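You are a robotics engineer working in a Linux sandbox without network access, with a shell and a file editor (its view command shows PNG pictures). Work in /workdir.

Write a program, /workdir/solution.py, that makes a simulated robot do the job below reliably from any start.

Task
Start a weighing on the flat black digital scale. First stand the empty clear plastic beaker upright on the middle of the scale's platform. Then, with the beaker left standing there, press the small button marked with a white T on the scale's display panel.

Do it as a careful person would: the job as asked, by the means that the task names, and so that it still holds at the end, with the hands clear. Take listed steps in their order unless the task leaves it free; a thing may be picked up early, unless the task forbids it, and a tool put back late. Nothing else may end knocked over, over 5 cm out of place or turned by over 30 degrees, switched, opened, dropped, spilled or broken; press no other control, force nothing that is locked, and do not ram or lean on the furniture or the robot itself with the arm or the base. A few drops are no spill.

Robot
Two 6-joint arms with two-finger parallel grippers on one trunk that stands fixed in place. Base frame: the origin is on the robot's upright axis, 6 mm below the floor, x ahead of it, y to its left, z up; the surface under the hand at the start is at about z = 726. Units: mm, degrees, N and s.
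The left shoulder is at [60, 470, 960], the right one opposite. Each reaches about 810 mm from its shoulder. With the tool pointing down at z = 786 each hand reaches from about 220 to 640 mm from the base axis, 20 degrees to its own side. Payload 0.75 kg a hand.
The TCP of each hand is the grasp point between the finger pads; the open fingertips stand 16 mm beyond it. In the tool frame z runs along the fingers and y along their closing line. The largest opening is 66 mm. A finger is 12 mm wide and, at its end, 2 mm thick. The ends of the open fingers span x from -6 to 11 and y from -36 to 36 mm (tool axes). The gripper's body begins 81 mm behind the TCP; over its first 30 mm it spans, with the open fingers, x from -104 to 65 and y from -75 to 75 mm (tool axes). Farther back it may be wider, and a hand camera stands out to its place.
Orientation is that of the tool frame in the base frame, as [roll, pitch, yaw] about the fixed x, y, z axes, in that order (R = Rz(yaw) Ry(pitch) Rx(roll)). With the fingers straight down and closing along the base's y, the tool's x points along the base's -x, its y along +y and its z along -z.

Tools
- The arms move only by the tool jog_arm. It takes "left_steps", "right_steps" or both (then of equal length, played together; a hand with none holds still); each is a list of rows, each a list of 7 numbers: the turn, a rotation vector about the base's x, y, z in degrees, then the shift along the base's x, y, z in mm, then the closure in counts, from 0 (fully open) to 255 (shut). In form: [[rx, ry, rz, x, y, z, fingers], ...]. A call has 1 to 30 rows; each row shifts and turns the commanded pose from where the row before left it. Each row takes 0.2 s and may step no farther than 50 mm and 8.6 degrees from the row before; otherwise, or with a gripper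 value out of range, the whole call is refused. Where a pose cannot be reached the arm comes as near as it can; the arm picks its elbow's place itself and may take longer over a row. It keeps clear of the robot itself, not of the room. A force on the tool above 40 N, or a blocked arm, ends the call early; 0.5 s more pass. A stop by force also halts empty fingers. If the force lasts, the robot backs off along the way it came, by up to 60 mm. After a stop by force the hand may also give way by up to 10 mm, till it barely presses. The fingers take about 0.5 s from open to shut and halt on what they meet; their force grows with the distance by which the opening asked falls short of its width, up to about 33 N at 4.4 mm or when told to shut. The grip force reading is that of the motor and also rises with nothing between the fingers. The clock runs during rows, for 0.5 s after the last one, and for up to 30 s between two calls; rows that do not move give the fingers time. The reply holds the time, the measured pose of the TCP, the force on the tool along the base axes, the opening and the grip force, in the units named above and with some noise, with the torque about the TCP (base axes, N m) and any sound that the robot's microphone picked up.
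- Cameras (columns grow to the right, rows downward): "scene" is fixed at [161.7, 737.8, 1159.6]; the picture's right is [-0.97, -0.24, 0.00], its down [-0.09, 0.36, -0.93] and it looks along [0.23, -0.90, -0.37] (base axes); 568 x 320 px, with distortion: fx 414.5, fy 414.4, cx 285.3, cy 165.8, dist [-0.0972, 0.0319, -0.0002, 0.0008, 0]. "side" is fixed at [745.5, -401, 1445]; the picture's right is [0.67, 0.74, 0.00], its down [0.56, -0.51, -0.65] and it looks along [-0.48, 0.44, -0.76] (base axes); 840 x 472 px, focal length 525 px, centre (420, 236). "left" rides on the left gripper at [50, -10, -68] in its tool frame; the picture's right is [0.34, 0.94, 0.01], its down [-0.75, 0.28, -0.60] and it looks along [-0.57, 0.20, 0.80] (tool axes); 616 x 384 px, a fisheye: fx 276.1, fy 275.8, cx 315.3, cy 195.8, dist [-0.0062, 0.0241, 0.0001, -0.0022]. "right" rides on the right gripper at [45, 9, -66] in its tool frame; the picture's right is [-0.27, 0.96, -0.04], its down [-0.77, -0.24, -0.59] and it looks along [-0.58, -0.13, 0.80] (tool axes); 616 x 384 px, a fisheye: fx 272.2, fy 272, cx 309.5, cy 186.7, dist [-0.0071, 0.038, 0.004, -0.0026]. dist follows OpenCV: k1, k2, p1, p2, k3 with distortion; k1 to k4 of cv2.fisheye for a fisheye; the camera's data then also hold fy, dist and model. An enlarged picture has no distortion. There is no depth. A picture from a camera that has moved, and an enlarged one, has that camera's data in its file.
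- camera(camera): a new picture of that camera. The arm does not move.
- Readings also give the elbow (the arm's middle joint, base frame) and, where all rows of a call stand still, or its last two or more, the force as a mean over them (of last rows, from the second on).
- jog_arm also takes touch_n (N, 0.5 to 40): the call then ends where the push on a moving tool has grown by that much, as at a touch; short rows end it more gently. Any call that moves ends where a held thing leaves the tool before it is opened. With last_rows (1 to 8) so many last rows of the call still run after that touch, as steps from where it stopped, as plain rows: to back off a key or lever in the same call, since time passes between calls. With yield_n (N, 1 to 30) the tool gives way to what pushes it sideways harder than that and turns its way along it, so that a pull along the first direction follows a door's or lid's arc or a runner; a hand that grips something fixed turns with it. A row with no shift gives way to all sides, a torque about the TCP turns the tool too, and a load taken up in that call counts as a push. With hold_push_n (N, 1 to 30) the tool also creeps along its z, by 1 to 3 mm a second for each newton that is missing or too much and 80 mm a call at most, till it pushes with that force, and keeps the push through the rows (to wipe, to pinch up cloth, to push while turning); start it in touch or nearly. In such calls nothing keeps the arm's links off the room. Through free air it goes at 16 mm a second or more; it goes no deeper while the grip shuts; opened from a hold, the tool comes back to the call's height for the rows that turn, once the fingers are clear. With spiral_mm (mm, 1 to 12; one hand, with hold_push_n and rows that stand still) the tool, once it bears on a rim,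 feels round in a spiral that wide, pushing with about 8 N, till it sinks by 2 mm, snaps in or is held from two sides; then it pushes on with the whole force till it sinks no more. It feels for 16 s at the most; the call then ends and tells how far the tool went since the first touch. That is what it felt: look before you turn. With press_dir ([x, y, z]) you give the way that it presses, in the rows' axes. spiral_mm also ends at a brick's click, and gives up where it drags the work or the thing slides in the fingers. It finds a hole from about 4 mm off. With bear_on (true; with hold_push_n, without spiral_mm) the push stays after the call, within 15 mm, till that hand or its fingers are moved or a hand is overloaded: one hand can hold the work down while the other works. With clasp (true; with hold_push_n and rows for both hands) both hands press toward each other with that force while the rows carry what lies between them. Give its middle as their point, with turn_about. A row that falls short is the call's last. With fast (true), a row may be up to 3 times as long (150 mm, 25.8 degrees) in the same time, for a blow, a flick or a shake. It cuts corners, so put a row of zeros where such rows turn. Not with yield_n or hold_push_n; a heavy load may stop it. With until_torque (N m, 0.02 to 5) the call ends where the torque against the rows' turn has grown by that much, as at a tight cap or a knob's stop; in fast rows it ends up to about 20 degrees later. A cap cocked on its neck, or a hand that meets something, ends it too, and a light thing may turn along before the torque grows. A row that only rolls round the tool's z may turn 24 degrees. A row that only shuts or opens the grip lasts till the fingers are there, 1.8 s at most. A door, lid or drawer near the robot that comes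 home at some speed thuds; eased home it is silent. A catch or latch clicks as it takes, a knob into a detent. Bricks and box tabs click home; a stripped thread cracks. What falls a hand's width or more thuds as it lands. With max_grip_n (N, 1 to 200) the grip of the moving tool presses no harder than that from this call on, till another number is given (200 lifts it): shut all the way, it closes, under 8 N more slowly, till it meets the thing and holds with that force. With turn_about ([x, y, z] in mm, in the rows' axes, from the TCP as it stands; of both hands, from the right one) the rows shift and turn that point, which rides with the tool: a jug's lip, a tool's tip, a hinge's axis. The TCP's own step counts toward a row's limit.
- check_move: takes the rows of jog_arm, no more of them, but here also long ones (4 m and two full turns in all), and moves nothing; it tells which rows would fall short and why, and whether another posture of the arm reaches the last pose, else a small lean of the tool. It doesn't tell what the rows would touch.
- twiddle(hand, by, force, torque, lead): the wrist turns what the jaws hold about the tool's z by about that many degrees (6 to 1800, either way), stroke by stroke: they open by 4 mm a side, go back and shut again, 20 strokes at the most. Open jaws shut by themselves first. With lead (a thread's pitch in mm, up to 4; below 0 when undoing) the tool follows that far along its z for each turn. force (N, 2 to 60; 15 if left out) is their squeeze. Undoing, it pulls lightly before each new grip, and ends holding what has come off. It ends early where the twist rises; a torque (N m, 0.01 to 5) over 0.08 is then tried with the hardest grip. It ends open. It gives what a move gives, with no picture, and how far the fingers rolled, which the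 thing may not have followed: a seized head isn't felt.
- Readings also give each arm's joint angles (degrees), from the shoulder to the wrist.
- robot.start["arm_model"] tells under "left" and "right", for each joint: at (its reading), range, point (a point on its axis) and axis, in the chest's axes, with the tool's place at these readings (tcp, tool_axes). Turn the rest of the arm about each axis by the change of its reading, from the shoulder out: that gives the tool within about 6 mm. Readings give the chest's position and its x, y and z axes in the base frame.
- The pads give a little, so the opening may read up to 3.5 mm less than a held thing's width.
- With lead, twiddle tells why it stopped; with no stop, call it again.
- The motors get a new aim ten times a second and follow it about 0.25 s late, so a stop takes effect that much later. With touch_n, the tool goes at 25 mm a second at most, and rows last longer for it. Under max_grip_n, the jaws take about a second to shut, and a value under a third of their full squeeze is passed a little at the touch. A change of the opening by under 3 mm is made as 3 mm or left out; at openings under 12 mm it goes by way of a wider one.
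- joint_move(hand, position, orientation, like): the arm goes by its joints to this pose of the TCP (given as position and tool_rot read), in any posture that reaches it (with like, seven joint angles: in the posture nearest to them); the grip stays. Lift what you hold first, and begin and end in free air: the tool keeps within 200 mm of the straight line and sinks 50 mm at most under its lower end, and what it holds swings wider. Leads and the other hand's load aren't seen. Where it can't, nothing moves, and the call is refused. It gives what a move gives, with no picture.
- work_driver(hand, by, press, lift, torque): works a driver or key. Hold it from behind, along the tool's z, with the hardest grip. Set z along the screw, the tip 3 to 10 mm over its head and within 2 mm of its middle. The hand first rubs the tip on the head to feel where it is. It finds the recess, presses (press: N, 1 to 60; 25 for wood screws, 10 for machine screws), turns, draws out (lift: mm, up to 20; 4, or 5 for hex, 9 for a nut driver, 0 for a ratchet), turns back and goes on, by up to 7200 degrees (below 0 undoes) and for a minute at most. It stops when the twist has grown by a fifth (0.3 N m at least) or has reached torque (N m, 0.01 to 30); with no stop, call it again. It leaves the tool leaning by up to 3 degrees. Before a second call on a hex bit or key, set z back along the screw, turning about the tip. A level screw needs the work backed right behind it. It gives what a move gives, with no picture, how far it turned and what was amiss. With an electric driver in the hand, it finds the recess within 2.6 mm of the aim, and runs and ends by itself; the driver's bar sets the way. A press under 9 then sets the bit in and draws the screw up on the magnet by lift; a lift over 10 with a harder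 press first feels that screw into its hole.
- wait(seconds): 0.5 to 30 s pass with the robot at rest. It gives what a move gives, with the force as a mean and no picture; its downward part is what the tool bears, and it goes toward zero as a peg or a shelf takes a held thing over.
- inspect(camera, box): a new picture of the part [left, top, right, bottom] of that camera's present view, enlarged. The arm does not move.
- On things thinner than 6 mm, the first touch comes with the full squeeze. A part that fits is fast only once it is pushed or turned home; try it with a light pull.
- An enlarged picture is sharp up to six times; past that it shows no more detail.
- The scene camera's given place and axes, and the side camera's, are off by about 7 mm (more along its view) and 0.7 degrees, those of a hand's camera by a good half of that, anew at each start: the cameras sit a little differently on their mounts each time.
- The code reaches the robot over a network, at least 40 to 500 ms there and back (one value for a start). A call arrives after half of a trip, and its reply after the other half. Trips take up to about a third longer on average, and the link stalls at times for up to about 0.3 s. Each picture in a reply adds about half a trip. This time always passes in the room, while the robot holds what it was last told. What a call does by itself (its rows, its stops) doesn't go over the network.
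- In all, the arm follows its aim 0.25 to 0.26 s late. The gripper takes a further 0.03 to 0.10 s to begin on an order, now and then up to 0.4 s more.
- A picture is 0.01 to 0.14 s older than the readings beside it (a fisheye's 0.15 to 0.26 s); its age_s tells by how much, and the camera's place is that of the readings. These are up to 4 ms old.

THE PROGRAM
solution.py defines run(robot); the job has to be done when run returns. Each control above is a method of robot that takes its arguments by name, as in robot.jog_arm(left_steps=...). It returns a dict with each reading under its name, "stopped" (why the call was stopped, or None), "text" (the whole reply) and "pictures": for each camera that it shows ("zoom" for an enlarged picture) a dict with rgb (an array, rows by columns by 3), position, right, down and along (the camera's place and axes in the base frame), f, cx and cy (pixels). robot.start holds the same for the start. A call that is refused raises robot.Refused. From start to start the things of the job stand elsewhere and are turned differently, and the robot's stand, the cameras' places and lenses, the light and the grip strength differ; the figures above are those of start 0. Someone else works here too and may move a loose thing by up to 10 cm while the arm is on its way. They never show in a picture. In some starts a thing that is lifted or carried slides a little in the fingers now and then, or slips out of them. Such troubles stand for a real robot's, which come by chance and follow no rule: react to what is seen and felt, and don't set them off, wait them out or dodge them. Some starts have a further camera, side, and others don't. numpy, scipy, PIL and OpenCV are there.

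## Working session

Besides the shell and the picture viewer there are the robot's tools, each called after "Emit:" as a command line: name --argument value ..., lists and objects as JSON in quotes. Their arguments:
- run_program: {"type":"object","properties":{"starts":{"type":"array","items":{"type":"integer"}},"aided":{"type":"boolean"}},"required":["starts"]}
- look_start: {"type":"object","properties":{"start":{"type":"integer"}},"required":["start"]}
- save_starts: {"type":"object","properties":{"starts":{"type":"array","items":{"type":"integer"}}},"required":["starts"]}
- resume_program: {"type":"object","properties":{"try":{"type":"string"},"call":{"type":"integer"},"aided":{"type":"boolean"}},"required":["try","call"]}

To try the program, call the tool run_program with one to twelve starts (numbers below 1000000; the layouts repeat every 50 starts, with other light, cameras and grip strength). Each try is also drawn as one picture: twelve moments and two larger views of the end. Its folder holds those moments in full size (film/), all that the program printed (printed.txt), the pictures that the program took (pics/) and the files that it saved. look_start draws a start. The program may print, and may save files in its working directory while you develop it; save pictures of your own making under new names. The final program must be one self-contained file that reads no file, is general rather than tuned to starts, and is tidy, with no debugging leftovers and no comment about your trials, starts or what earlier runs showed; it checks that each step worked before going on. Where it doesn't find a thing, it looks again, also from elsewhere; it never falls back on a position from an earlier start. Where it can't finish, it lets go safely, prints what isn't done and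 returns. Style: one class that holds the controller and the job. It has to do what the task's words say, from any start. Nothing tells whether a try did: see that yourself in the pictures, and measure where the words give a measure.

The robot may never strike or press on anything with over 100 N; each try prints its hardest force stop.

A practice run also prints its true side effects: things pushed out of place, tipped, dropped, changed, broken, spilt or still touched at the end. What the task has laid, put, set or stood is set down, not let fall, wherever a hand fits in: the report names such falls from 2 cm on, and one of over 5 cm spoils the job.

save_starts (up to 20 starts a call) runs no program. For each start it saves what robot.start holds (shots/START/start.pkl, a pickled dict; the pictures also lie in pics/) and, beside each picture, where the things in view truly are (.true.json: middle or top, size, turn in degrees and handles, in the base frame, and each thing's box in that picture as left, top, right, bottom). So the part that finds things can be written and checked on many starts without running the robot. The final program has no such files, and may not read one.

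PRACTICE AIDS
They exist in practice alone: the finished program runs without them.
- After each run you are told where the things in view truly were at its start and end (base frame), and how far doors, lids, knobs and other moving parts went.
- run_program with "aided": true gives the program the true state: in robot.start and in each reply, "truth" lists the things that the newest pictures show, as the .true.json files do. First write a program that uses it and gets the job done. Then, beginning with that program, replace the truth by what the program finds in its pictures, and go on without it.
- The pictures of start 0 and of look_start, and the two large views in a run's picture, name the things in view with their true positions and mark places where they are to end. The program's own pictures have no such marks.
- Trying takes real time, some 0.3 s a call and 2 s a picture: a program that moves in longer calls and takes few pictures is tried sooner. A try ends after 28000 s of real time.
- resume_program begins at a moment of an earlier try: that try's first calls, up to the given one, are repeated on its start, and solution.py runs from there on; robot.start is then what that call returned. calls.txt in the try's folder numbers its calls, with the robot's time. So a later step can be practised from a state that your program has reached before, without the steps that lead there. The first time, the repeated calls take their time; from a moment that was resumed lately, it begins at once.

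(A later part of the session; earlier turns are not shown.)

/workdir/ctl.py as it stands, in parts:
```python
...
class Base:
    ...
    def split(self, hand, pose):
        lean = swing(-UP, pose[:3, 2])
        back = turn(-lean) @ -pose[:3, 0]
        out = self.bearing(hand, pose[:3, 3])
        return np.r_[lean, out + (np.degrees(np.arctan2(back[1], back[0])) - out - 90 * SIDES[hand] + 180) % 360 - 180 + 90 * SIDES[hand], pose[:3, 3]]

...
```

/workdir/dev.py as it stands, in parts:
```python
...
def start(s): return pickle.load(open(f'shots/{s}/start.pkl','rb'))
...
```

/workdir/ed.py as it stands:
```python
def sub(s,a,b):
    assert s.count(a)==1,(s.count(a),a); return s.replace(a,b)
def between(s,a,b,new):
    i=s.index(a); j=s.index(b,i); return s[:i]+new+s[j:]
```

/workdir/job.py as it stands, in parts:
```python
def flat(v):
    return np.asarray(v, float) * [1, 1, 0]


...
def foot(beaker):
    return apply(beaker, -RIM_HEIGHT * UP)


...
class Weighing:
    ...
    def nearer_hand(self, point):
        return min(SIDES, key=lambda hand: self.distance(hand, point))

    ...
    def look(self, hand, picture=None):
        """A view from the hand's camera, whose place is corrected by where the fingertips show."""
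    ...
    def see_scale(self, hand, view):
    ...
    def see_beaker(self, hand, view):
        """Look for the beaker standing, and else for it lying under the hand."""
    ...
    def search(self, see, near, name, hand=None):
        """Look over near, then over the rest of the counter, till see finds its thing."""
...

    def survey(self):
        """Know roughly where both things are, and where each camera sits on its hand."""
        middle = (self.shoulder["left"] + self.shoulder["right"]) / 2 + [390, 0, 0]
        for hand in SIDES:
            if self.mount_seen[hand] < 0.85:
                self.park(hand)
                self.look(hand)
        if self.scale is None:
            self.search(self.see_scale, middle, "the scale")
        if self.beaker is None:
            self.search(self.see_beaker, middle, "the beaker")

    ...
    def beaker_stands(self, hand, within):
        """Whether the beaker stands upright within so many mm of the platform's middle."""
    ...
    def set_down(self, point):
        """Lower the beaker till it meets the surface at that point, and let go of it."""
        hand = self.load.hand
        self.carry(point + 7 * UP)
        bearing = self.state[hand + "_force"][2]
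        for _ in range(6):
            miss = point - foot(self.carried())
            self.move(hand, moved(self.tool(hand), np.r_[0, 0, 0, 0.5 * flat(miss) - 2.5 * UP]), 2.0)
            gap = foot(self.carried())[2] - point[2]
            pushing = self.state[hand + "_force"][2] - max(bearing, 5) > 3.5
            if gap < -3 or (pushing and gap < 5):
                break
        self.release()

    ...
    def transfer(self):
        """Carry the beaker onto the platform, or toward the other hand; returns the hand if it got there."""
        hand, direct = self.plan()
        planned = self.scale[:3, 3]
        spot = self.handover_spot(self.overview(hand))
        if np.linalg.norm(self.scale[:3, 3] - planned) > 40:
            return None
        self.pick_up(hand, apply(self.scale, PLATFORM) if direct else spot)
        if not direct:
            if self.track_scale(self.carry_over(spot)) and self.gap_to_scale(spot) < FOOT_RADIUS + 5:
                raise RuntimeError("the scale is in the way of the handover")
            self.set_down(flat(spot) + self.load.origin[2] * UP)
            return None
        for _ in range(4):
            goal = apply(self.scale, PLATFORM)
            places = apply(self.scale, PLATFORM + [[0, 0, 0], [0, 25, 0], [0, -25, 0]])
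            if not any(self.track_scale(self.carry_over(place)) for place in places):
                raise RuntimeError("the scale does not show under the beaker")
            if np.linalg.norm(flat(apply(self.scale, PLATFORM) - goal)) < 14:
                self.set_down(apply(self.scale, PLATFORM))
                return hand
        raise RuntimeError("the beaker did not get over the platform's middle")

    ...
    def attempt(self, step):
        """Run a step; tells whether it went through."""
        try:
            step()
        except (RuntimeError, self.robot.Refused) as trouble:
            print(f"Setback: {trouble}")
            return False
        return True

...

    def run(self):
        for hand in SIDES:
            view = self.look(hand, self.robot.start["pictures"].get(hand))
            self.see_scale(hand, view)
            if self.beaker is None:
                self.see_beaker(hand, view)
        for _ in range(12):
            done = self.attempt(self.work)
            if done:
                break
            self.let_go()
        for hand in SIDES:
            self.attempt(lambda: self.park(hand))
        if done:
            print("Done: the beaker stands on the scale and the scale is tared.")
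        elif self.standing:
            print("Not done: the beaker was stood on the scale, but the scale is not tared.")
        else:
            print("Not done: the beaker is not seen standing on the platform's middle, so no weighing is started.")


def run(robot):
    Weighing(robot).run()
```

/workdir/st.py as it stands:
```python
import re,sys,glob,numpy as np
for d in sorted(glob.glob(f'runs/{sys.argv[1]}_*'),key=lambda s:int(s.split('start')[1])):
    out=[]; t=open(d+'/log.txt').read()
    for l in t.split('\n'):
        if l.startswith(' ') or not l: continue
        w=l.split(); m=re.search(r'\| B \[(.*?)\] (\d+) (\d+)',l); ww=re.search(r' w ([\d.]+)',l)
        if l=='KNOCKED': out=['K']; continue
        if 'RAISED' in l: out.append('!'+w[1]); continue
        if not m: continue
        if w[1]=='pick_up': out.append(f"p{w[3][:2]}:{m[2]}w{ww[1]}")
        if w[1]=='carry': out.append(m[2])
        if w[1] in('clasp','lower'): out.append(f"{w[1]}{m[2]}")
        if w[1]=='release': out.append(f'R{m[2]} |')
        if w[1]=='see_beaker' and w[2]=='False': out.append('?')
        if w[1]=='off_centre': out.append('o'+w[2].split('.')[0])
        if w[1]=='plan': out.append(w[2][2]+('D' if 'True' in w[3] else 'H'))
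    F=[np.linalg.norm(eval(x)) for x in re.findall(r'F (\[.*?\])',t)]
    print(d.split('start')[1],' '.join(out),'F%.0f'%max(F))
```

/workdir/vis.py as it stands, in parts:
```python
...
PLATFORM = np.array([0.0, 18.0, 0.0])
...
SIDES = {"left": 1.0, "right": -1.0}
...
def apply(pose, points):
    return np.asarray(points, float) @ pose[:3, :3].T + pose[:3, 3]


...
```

Emit:
run_program --starts '[151,159,163,165,167,168]' --aided true

```text
start 151: the program ran to its end; ended at 161 s after 95 calls; force stops 0; side effects: none; picture: runs/020_start151/film.png
truly, at the start (base frame, mm): plastic beaker middle [408.0, 63.0, 759.0], turned 73.0 degrees; kitchen scale pan top [467.0, -161.0, 731.0], turned -79.0 degrees; kitchen scale tare button middle [375.0, -234.0, 732.0], slid to -0.0 (shut 0.0, open 2.0); kitchen scale middle [449.0, -164.0, 722.0], turned -79.0 degrees; sponge middle [473.0, -610.0, 727.0]; tablet strip middle [543.0, 250.0, 726.0], turned -97.0 degrees; plaster pack middle [532.0, 252.0, 718.0], turned -97.0 degrees; first-aid box lid middle [666.0, -570.0, 717.0], turned -55.0 degrees; digital thermometer middle [456.0, -705.0, 718.0], turned -92.0 degrees
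truly, at the end (base frame, mm): plastic beaker middle [469.0, -161.0, 777.0], turned 66.0 degrees; kitchen scale pan top [467.0, -161.0, 731.0], turned -79.0 degrees; kitchen scale tare button middle [375.0, -234.0, 732.0], slid to -0.0 (shut 0.0, open 2.0); tablet strip middle [543.0, 250.0, 726.0], turned -97.0 degrees; plaster pack middle [532.0, 252.0, 718.0], turned -97.0 degrees; kitchen scale middle [449.0, -164.0, 722.0], turned -79.0 degrees; antiseptic bottle middle [621.0, 378.0, 728.0], turned -2.0 degrees; sponge middle [473.0, -610.0, 727.0]; vitamin strip middle [680.0, 361.0, 719.0], turned -91.0 degrees; medicine spoon middle [671.0, 323.0, 719.0], turned -90.0 degrees; first-aid box middle [703.0, 374.0, 750.0], turned -92.0 degrees; empty foil wrapper middle [705.0, 343.0, 722.0], its own corners [[673.0, 351.0, 722.0], [681.0, 321.0, 722.0], [737.0, 336.0, 721.0], [729.0, 366.0, 721.0]], 100% lying open; ointment tube middle [675.0, 242.0, 719.0], turned 4.0 degrees; antiseptic bottle middle [735.0, 407.0, 731.0], turned -91.0 degrees; first-aid box lid middle [666.0, -570.0, 717.0], turned -55.0 degrees; tube cap middle [677.0, 203.0, 724.0], turned 4.0 degrees
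truly, parts that move: kitchen scale tare button slides from 0 (shut) to 2 (open) mm: -0 at the start, -0 to 2 on the way, -0 at the end
jolt pick_up [ 0.  0. 13. 46. 61.  0.]
Setback: the scale does not show under the beaker
jolt aim [ 0.  0. 14. 47. 18.  0.]
Setback: the scale has been moved
Done: the beaker stands on the scale and the scale is tared.

start 159: the program ran to its end; ended at 173 s after 101 calls; force stops 0; side effects: none; picture: runs/020_start159/film.png
truly, at the start (base frame, mm): plastic beaker middle [469.0, 125.0, 764.0], turned 27.0 degrees; kitchen scale pan top [492.0, -118.0, 736.0], turned -107.0 degrees; kitchen scale tare button middle [377.0, -141.0, 737.0], slid to -0.0 (shut 0.0, open 2.0); kitchen scale middle [475.0, -113.0, 727.0], turned -107.0 degrees; sponge middle [436.0, -454.0, 732.0]
truly, at the end (base frame, mm): plastic beaker middle [493.0, -116.0, 782.0], turned -11.0 degrees; kitchen scale pan top [492.0, -118.0, 736.0], turned -107.0 degrees; kitchen scale tare button middle [377.0, -141.0, 737.0], slid to -0.0 (shut 0.0, open 2.0); sponge middle [436.0, -454.0, 732.0]; plaster pack middle [613.0, 289.0, 724.0], turned -106.0 degrees; tablet strip middle [623.0, 286.0, 732.0], turned -105.0 degrees; kitchen scale middle [475.0, -113.0, 727.0], turned -107.0 degrees; digital thermometer middle [480.0, -650.0, 723.0], turned -93.0 degrees; tablet strip middle [641.0, 547.0, 721.0], turned 1.0 degrees; thermometer button middle [533.0, -653.0, 728.0], slid to -0.0 (shut 0.0, open 1.0); first-aid box lid middle [687.0, -519.0, 723.0], turned -39.0 degrees; ointment tube middle [717.0, 293.0, 724.0], turned 3.0 degrees; first-aid box middle [748.0, 425.0, 755.0], turned -93.0 degrees
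truly, parts that move: kitchen scale tare button slides from 0 (shut) to 2 (open) mm: -0 at the start, -0 to 2 on the way, -0 at the end; thermometer button slides from 0 (shut) to 1 (open) mm: -0 at the start, -0 to -0 on the way, -0 at the end
Setback: the beaker has been moved
jolt pick_up [  0.   0.  18. -15. -50.   0.]
jolt aim [  0.   0. -21. -82. -26.   0.]
Setback: the scale has been moved
Done: the beaker stands on the scale and the scale is tared.

start 163: the program ran to its end; ended at 121 s after 65 calls; force stops 0; side effects: none; picture: runs/020_start163/film.png
truly, at the start (base frame, mm): plastic beaker middle [416.0, 105.0, 763.0], turned 102.0 degrees; kitchen scale pan top [471.0, -65.0, 735.0], turned -89.0 degrees; kitchen scale tare button middle [369.0, -122.0, 736.0], slid to -0.0 (shut 0.0, open 2.0); kitchen scale middle [453.0, -65.0, 726.0], turned -89.0 degrees; sponge middle [434.0, -491.0, 731.0]; tablet strip middle [558.0, 312.0, 730.0], turned -107.0 degrees; plaster pack middle [548.0, 316.0, 722.0], turned -107.0 degrees; first-aid box lid middle [717.0, -465.0, 721.0], turned -46.0 degrees
truly, at the end (base frame, mm): plastic beaker middle [470.0, -64.0, 781.0], turned 93.0 degrees; kitchen scale pan top [471.0, -65.0, 735.0], turned -89.0 degrees; kitchen scale tare button middle [369.0, -122.0, 736.0], slid to -0.0 (shut 0.0, open 2.0); sponge middle [434.0, -491.0, 731.0]; tablet strip middle [558.0, 312.0, 730.0], turned -107.0 degrees; plaster pack middle [548.0, 316.0, 722.0], turned -107.0 degrees; antiseptic bottle middle [598.0, 478.0, 732.0], turned 2.0 degrees; bottle cap middle [596.0, 521.0, 732.0], turned 2.0 degrees; short tablet strip middle [616.0, 536.0, 736.0], turned 92.0 degrees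; digital thermometer middle [508.0, -614.0, 721.0], turned -88.0 degrees; ointment tube middle [661.0, 346.0, 722.0], turned 8.0 degrees; cut tablet strip middle [629.0, 508.0, 722.0], turned -88.0 degrees; tablet strip middle [562.0, 593.0, 719.0], turned 6.0 degrees; tube cap middle [666.0, 307.0, 728.0], turned 8.0 degrees; thermometer button middle [561.0, -612.0, 727.0], slid to -0.0 (shut 0.0, open 1.0); first-aid box middle [680.0, 480.0, 754.0], turned -88.0 degrees
truly, parts that move: kitchen scale tare button slides from 0 (shut) to 2 (open) mm: -0 at the start, -0 to 2 on the way, -0 at the end; thermometer button slides from 0 (shut) to 1 (open) mm: -0 at the start, -0 to -0 on the way, -0 at the end
jolt pick_up [ 0.  0. 14. 89. 28.  0.]
jolt aim [  0.   0. -14.  30. -83.   0.]
Setback: the scale has been moved
Done: the beaker stands on the scale and the scale is tared.

start 165: the program ran to its end; ended at 178 s after 95 calls; force stops 0; side effects: none; picture: runs/020_start165/film.png
truly, at the start (base frame, mm): plastic beaker middle [478.0, 172.0, 772.0], turned 95.0 degrees; kitchen scale pan top [539.0, -30.0, 743.0], turned -85.0 degrees; kitchen scale tare button middle [440.0, -94.0, 745.0], slid to -0.0 (shut 0.0, open 2.0); kitchen scale middle [521.0, -32.0, 734.0], turned -85.0 degrees; tablet strip middle [649.0, 354.0, 739.0], turned -143.0 degrees; plaster pack middle [643.0, 362.0, 731.0], turned -144.0 degrees
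truly, at the end (base frame, mm): plastic beaker middle [539.0, -35.0, 790.0], turned 50.0 degrees; kitchen scale pan top [539.0, -30.0, 743.0], turned -85.0 degrees; kitchen scale tare button middle [440.0, -94.0, 745.0], slid to -0.0 (shut 0.0, open 2.0); sponge middle [590.0, -469.0, 740.0]; tablet strip middle [649.0, 354.0, 739.0], turned -143.0 degrees; plaster pack middle [643.0, 362.0, 731.0], turned -144.0 degrees; digital thermometer middle [593.0, -561.0, 730.0], turned -87.0 degrees; antiseptic bottle middle [666.0, 532.0, 741.0], turned 3.0 degrees; thermometer button middle [646.0, -559.0, 735.0], slid to -0.0 (shut 0.0, open 1.0); bottle cap middle [663.0, 575.0, 741.0], turned 3.0 degrees; ointment tube middle [730.0, 401.0, 731.0], turned 9.0 degrees; tube cap middle [736.0, 362.0, 736.0], turned 9.0 degrees; short tablet strip middle [683.0, 590.0, 744.0], turned 93.0 degrees
truly, parts that move: kitchen scale tare button slides from 0 (shut) to 2 (open) mm: -0 at the start, -0 to 2 on the way, -0 at the end; thermometer button slides from 0 (shut) to 1 (open) mm: -0 at the start, -0 to -0 on the way, -0 at the end
jolt pick_up [  0.   0.  22.  62. -55.   0.]
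jolt aim [  0.   0.  20.  49. -37.   0.]
Setback: the scale has been moved
Done: the beaker stands on the scale and the scale is tared.

start 167: the program ran to its end; ended at 153 s after 100 calls; force stops 0; side effects: none; picture: runs/020_start167/film.png
truly, at the start (base frame, mm): plastic beaker middle [403.0, 153.0, 765.0], turned 58.0 degrees; kitchen scale pan top [494.0, -63.0, 737.0], turned -68.0 degrees; kitchen scale tare button middle [418.0, -152.0, 738.0], slid to -0.0 (shut 0.0, open 2.0); kitchen scale middle [477.0, -69.0, 728.0], turned -68.0 degrees; plaster pack middle [570.0, 338.0, 724.0], turned -75.0 degrees; tablet strip middle [580.0, 340.0, 733.0], turned -74.0 degrees; tube cap middle [653.0, 333.0, 730.0], turned 13.0 degrees; ointment tube middle [644.0, 372.0, 725.0], turned 13.0 degrees; crepe bandage middle [695.0, 387.0, 741.0]
truly, at the end (base frame, mm): plastic beaker middle [494.0, -64.0, 783.0], turned 63.0 degrees; kitchen scale pan top [494.0, -62.0, 737.0], turned -68.0 degrees; kitchen scale tare button middle [418.0, -152.0, 738.0], slid to -0.0 (shut 0.0, open 2.0); tablet strip middle [580.0, 340.0, 733.0], turned -74.0 degrees; plaster pack middle [570.0, 338.0, 724.0], turned -75.0 degrees; sponge middle [520.0, -515.0, 733.0]; bottle cap middle [566.0, 540.0, 734.0], turned 7.0 degrees; short tablet strip middle [584.0, 557.0, 738.0], turned 96.0 degrees; ointment tube middle [644.0, 372.0, 725.0], turned 13.0 degrees; tube cap middle [653.0, 333.0, 730.0], turned 13.0 degrees; tablet strip middle [526.0, 609.0, 722.0], turned 11.0 degrees; first-aid box middle [652.0, 507.0, 756.0], turned -83.0 degrees; crepe bandage middle [695.0, 387.0, 741.0]; digital thermometer middle [571.0, -598.0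, 724.0], turned -83.0 degrees; antiseptic bottle middle [679.0, 544.0, 737.0], turned -82.0 degrees; thermometer button middle [624.0, -592.0, 729.0], slid to -0.0 (shut 0.0, open 1.0)
truly, parts that move: kitchen scale tare button slides from 0 (shut) to 2 (open) mm: -0 at the start, -0 to 2 on the way, -0 at the end; thermometer button slides from 0 (shut) to 1 (open) mm: -0 at the start, -0 to -0 on the way, -0 at the end
Setback: the beaker has been moved
jolt pick_up [  0.   0.  10.  -7. -71.   0.]
jolt aim [  0.   0.  -7. -31. -66.   0.]
Setback: the scale does not show under the hand
Done: the beaker stands on the scale and the scale is tared.

start 168: the program ran to its end; ended at 185 s after 108 calls; force stops 0; side effects: none; picture: runs/020_start168/film.png
truly, at the start (base frame, mm): plastic beaker middle [414.0, 122.0, 775.0], turned -54.0 degrees; kitchen scale pan top [436.0, -128.0, 747.0], turned -83.0 degrees; kitchen scale tare button middle [340.0, -196.0, 748.0], slid to -0.0 (shut 0.0, open 2.0); kitchen scale middle [418.0, -130.0, 738.0], turned -83.0 degrees; plaster pack middle [563.0, 257.0, 734.0], turned -108.0 degrees; tablet strip middle [573.0, 253.0, 742.0], turned -108.0 degrees; sponge middle [400.0, -507.0, 743.0]; tube cap middle [688.0, 217.0, 740.0], turned 1.0 degrees
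truly, at the end (base frame, mm): plastic beaker middle [438.0, -136.0, 793.0], turned -82.0 degrees; kitchen scale pan top [436.0, -128.0, 747.0], turned -83.0 degrees; kitchen scale tare button middle [340.0, -196.0, 748.0], slid to -0.0 (shut 0.0, open 2.0); sponge middle [400.0, -507.0, 743.0]; tablet strip middle [573.0, 253.0, 742.0], turned -108.0 degrees; plaster pack middle [563.0, 257.0, 734.0], turned -108.0 degrees; kitchen scale middle [418.0, -130.0, 738.0], turned -83.0 degrees; tablet strip middle [619.0, 513.0, 731.0], turned -1.0 degrees; first-aid box lid middle [636.0, -558.0, 733.0], turned -71.0 degrees; digital thermometer middle [419.0, -678.0, 734.0], turned -95.0 degrees; first-aid box middle [722.0, 387.0, 766.0], turned -95.0 degrees; thermometer button middle [472.0, -683.0, 739.0], slid to -0.0 (shut 0.0, open 1.0); ointment tube middle [687.0, 257.0, 735.0], turned 1.0 degrees; tube cap middle [688.0, 217.0, 740.0], turned 1.0 degrees; antiseptic bottle middle [755.0, 418.0, 747.0], turned -94.0 degrees; eye drop carton middle [720.0, 521.0, 744.0], turned -97.0 degrees
truly, parts that move: kitchen scale tare button slides from 0 (shut) to 2 (open) mm: -0 at the start, -0 to 2 on the way, -0 at the end; thermometer button slides from 0 (shut) to 1 (open) mm: -0 at the start, -0 to -0 on the way, -0 at the end
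jolt pick_up [ 0.  0. -6. 59. -7.  0.]
jolt aim [ 0.  0.  5. 54.  9.  0.]
Setback: the scale has been moved
Done: the beaker stands on the scale and the scale is tared.
```

```bash
cd /workdir && python3 st.py 020 && python3 - <<'EOF'
from ed import *
s=open('job.py').read()
s=sub(s,'''    def survey(self):
''','''    def glance(self):
        """Take what the hands' first pictures show of both things."""
        for hand in SIDES:
            view = self.look(hand, self.robot.start["pictures"].get(hand))
            self.see_scale(hand, view)
            if self.beaker is None:
                self.see_beaker(hand, view)

    def survey(self):
''')
s=sub(s,'''    def run(self):
        for hand in SIDES:
            view = self.look(hand, self.robot.start["pictures"].get(hand))
            self.see_scale(hand, view)
            if self.beaker is None:
                self.see_beaker(hand, view)
''','''    def run(self):
        self.attempt(self.glance)
''')
s=sub(s,'except (RuntimeError, self.robot.Refused) as trouble:','except (RuntimeError, ValueError, self.robot.Refused) as trouble:')
open('job.py','w').write(s)
EOF
cat vis.py job.py > solution.py; python3 -m pyflakes solution.py 2>&1 | head; awk 'length>120{print FILENAME": "FNR": "length}' solution.py
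python3 - <<'EOF'
import ast,re
s=open('/workdir/solution.py').read(); t=ast.parse(s)
names=[n.name for n in ast.walk(t) if isinstance(n,ast.FunctionDef)]+[x.id for n in t.body if isinstance(n,ast.Assign) for x in n.targets]
print([n for n in names if len(re.findall(r'\b'+n+r'\b',s))<2])
print(sum(isinstance(n,ast.ClassDef) for n in ast.walk(t)), len(s.split('\n')), re.findall(r'open\(|truth|pickle',s))
EOF
```

```text
151 rD p35:1w6.5 3 1 1 0 2 1 1 1 R0 | rD rD p35:0w5.8 2 2 2 1 R0 | !aim_at_button !press_tare o3F o3F o2F o2T F32
159 lH !pick_up lH p35:2w7.2 2 1 1 1 R0 | rD rD p35:1w6.1 1 1 2 2 R0 | !aim_at_button !press_tare o10F o9F o9F o9T F27
163 lD p42:1w7.0 2 1 3 2 2 R0 | !aim_at_button !press_tare o2F o2F o2F o2T F32
165 lH p35:2w5.9 4 0 0 1 R0 | rD rD p35:2w7.0 2 0 1 1 R0 | !aim_at_button !press_tare o6F o6F o5F o5T F30
167 lH !pick_up rD p35:2w7.3 4 0 2 0 1 1 R0 | !aim_at_button !press_tare rD rD p35:2w4.8 3 1 R0 | o3F o3F o3F o3T F28
168 lH p35:1w5.5 3 2 1 R0 | rD p35:0w6.0 2 1 1 1 R0 | !aim_at_button !press_tare rD p35:1w6.0 1 1 1 R0 | o10F o10F o10F o9T F29
python3.13: No module named pyflakes
['__init__']
1 1083 []
```

```bash
cd /workdir && grep -v '^ ' runs/020_start168/log.txt | grep -E 'track_scale|set_down|release|beaker_stands|overview|JOLT' | cut -c1-260 | tail -24
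```

```text
12.6 overview  goal [ 436.6 -131.2  735.1] lev [[-3.4, 1.8], [0.0, 0.0]] | B [414, 122, 775] 0 729 P [436, -128, 747]
JOLT jolt [ 0.   0.  -5.7 58.8 -7.5  0. ]
36.2 track_scale True goal [ 422.6 -137.7  738.1] lev [[-1.4, 1.4], [0.0, 0.0]] foot [344.6   6.6 759.1] tilt [-0.6 -0.3] inhand [  4.7 -29.6  -0.9] w 5.2 15.6 | B [352, 14, 810] 2 763 P [436, -128, 747]
48.4 release  | B [352, 14, 775] 0 729 P [436, -128, 747]
48.4 set_down  | B [352, 14, 775] 0 729 P [436, -128, 747]
55.6 overview  goal [ 435.7 -124.1  741.7] lev [[-1.4, 1.4], [2.3, -0.5]] | B [352, 14, 775] 0 729 P [436, -128, 747]
80.3 track_scale True goal [ 433.1 -125.7  741.4] lev [[-1.4, 1.4], [1.9, 1.1]] foot [ 435.1 -125.4  763.9] tilt [0.2 0.1] inhand [ 4.  29.9 -3.8] w 5.8 17.0 | B [436, -129, 813] 1 766 P [436, -128, 747]
93.5 release  | B [429, -137, 793] 0 747 P [436, -128, 747]
93.5 set_down  | B [429, -137, 793] 0 747 P [436, -128, 747]
95.1 overview  goal [ 436.9 -124.4  740.5] lev [[-1.4, 1.4], [2.9, -0.3]] | B [429, -137, 793] 0 747 P [436, -128, 747]
95.1 beaker_stands True [  8.9 -10.1   4.7] | B [429, -137, 793] 0 747 P [436, -128, 747]
JOLT jolt [ 0.   0.   4.6 53.7  9.1  0. ]
102.6 track_scale True goal [ 434.3 -128.9  743.3] lev [[-1.4, 1.4], [2.9, -0.3]] | B [429, -137, 793] 0 747 P [436, -128, 747]
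108.1 overview  goal [ 437.4 -125.   740.6] lev [[-1.4, 1.4], [2.7, -0.5]] | B [429, -137, 793] 0 747 P [436, -128, 747]
108.1 beaker_stands False [  8.6 -10.3   4.7] | B [429, -137, 793] 0 747 P [436, -128, 747]
111.7 overview  goal [ 437.5 -124.9  740.6] lev [[-1.4, 1.4], [2.7, -0.5]] | B [429, -137, 793] 0 747 P [436, -128, 747]
128.3 track_scale True goal [ 436.5 -126.1  743.7] lev [[-1.4, 1.4], [0.8, -0.6]] foot [ 438.9 -123.4  765.1] tilt [ 0.2 -0.1] inhand [ 5.8 29.3 -4. ] w 6.0 17.1 | B [439, -127, 812] 1 765 P [436, -128, 747]
137.7 release  | B [438, -136, 793] 0 747 P [436, -128, 747]
137.7 set_down  | B [438, -136, 793] 0 747 P [436, -128, 747]
139.1 overview  goal [ 437.5 -125.5  740.5] lev [[-1.4, 1.4], [2.4, -0.5]] | B [438, -136, 793] 0 747 P [436, -128, 747]
139.1 beaker_stands True [ 8.1 -1.3  4.5] | B [438, -136, 793] 0 747 P [436, -128, 747]
146.8 track_scale True goal [ 435.8 -126.9  743.3] lev [[-1.4, 1.4], [2.4, -0.5]] | B [438, -136, 793] 0 747 P [436, -128, 747]
152.0 track_scale True goal [ 435.  -125.2  743.5] lev [[-1.4, 1.4], [2.4, -0.5]] | B [438, -136, 793] 0 747 P [436, -128, 747]
159.5 track_scale True goal [ 435.  -124.9  743.4] lev [[-1.4, 1.4], [2.4, -0.5]] | B [438, -136, 793] 0 747 P [436, -128, 747]
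```

```bash
cd /workdir && awk '/^80.3 track_scale/,/^93.5 release/' runs/020_start168/log.txt | cut -c1-220; cat > t15.py <<'EOF'
import re,glob,numpy as np
rows=[]
for d in sorted(glob.glob('runs/0*/log.txt')):
    if int(d.split('/')[1][:3])<14: continue
    last=None
    for l in open(d):
        m=re.search(r'\| B \[(.*?)\] (\d+) (\d+) P \[(.*?)\]',l)
        if not m or l.startswith(' '): continue
        b=np.array(eval(m[1]));p=np.array(eval(m[4]))
        if ' track_scale ' in l and 'foot' in l: last=(b-p)[:2]
        if ' set_down ' in l and last is not None and np.linalg.norm(last)<30:
            rows.append((d.split('/')[1],last,(b-p)[:2])); last=None
for r in rows: print(r[0],r[1],r[2],'%.0f'%np.linalg.norm(r[2]),end=' ;; ')
EOF
python3 t15.py
```

```text
80.3 track_scale True goal [ 433.1 -125.7  741.4] lev [[-1.4, 1.4], [1.9, 1.1]] foot [ 435.1 -125.4  763.9] tilt [0.2 0.1] inhand [ 4.  29.9 -3.8] w 5.8 17.0 | B [436, -129, 813] 1 766 P [436, -128, 747]
    . r [ 405.7 -115.4  834. ] [-0.1 -0.4 -0.2  0.1 -1.2  0.8] F [2.9, 2.3, 6.2] [ 29.   17.7 131. ]  | B [434, -130, 798] 1 751 P [436, -128, 747]
82.6 carry  foot [ 433.8 -127.1  749.5] tilt [-0.1 -0.4] inhand [ 4.  29.9 -3.8] w 5.8 17.1 | B [434, -130, 798] 1 751 P [436, -128, 747]
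    . r [ 405.8 -115.   831.9] [ 0.   0.   0.   0.4 -0.3  0.4] F [3.1, 1.5, 5.6] [ 29.4  17.4 130.6]  | B [437, -127, 795] 4 745 P [436, -128, 747]
    . r [ 405.2 -114.5  831.6] [ 0.4 -0.4  0.1 -0.2 -0.   2.2] F [3.0, -0.1, 9.1] [ 30.6  16.7 129.4]  | B [437, -126, 795] 4 745 P [436, -128, 747]
    . r [ 404.8 -113.3  831.3] [ 0.3 -0.2 -0.1  0.   1.2  2.2] F [2.1, 0.8, 12.7] [ 32.1  16.1 127.9]  | B [436, -125, 795] 4 745 P [436, -128, 747]
    . r [ 405.  -112.8  831. ] [ 0.2 -0.5 -0.1  0.6  1.4  2.2] F [2.7, 2.6, 14.1] [ 32.5  15.1 127.5]  | B [437, -125, 795] 4 745 P [436, -128, 747]
    . r [ 405.8 -112.7  831. ] [ 0.5 -0.4 -0.2  1.7  1.3  2.5] F [1.4, 3.4, 12.5] [ 34.4  14.3 125.8]  | B [437, -126, 795] 4 745 P [436, -128, 747]
    . r [ 406.3 -112.6  830.7] [ 0.1 -0.8  0.1  2.   1.7  2.2] F [6.1, 6.0, 12.5] [ 35.1  13.3 124.7]  | B [438, -126, 795] 4 745 P [436, -128, 747]
91.5 grip  | B [430, -134, 793] 1 747 P [436, -128, 747]
    . r [ 407.3 -116.1  888.6] [ 0.2  0.1 -0.1  3.5  2.1 -1.2] F [-1.4, -0.6, -10.0] [ 19.1  23.7 141.4]  | B [429, -137, 793] 0 747 P [436, -128, 747]
93.5 release  | B [429, -137, 793] 0 747 P [436, -128, 747]
014_start28 [ 6 -2] [-1 -8] 8 ;; 014_start32 [ 1 -2] [3 0] 3 ;; 014_start50 [5 0] [1 1] 1 ;; 015_start104 [4 3] [ 4 -4] 6 ;; 015_start106 [ 5 -1] [ 4 -1] 4 ;; 015_start113 [ 5 -1] [1 0] 1 ;; 015_start114 [5 0] [0 2] 2 ;; 015_start117 [ 7 -2] [3 0] 3 ;; 015_start117 [2 6] [3 2] 4 ;; 015_start125 [7 2] [5 3] 6 ;; 016_start104 [5 4] [ 6 -1] 6 ;; 016_start117 [2 2] [ 5 -1] 5 ;; 016_start132 [3 2] [5 1] 5 ;; 017_start60 [5 1] [ 1 -4] 4 ;; 017_start71 [1 3] [2 2] 3 ;; 018_start57 [2 3] [ 1 -2] 2 ;; 018_start69 [4 2] [ 2 -1] 2 ;; 018_start73 [6 0] [3 2] 4 ;; 018_start76 [5 3] [1 2] 2 ;; 018_start82 [9 9] [-184  169] 250 ;; 018_start82 [10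 -2] [-182  175] 252 ;; 018_start82 [ 1 -5] [-181  182] 257 ;; 019_start53 [6 5] [ 1 -1] 1 ;; 019_start62 [6 6] [ 4 -1] 4 ;; 019_start77 [6 4] [1 4] 4 ;; 019_start80 [1 0] [ 2 -3] 4 ;; 019_start85 [-4  4] [ 4 -3] 5 ;; 020_start151 [ 2 10] [2 0] 2 ;; 020_start159 [ 6 -2] [1 2] 2 ;; 020_start163 [-1  0] [-1  1] 1 ;; 020_start165 [6 3] [ 0 -5] 5 ;; 020_start167 [-5  0] [0 1] 1 ;; 020_start167 [ 6 11] [ 0 -1] 1 ;; 020_start168 [ 0 -1] [-7 -9] 11 ;; 020_start168 [3 1] [ 2 -8] 8 ;; 
```

```bash
cd /workdir && python3 - <<'EOF'
from ed import *
s=open('job.py').read()
s=sub(s,'''            pushing = self.state[hand + "_force"][2] - max(bearing, 5) > 3.5
            if gap < -3 or (pushing and gap < 5):
''','''            pushing = self.state[hand + "_force"][2] - max(bearing, 5) > 3.5
            stalled = -miss[2] - gap < 0.7
            if gap < -3 or (pushing and (gap < 5 or stalled)):
''')
s=sub(s,'''        goal = apply(self.scale, PLATFORM)
        hand = self.nearer_hand(goal) if np.linalg.norm(flat(foot(self.beaker) - goal)) < 50 else None
        for attempt in range(8):
            if hand and self.beaker_stands(hand, 12 + attempt):
                return
''','''        """Move the beaker till it is seen standing on the platform's middle."""
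        hand = None
        for attempt in range(8):
            goal = apply(self.scale, PLATFORM)
            near = np.linalg.norm(flat(foot(self.beaker) - goal)) < 50
            if near and self.beaker_stands(hand or self.nearer_hand(goal), 12 + attempt):
                return
''')
open('job.py','w').write(s)
EOF
cat vis.py job.py > solution.py; python3 -c "import solution"; md5sum solution.py
```

```text
16e69cf05adf1cd66964691f59b56052  solution.py
```

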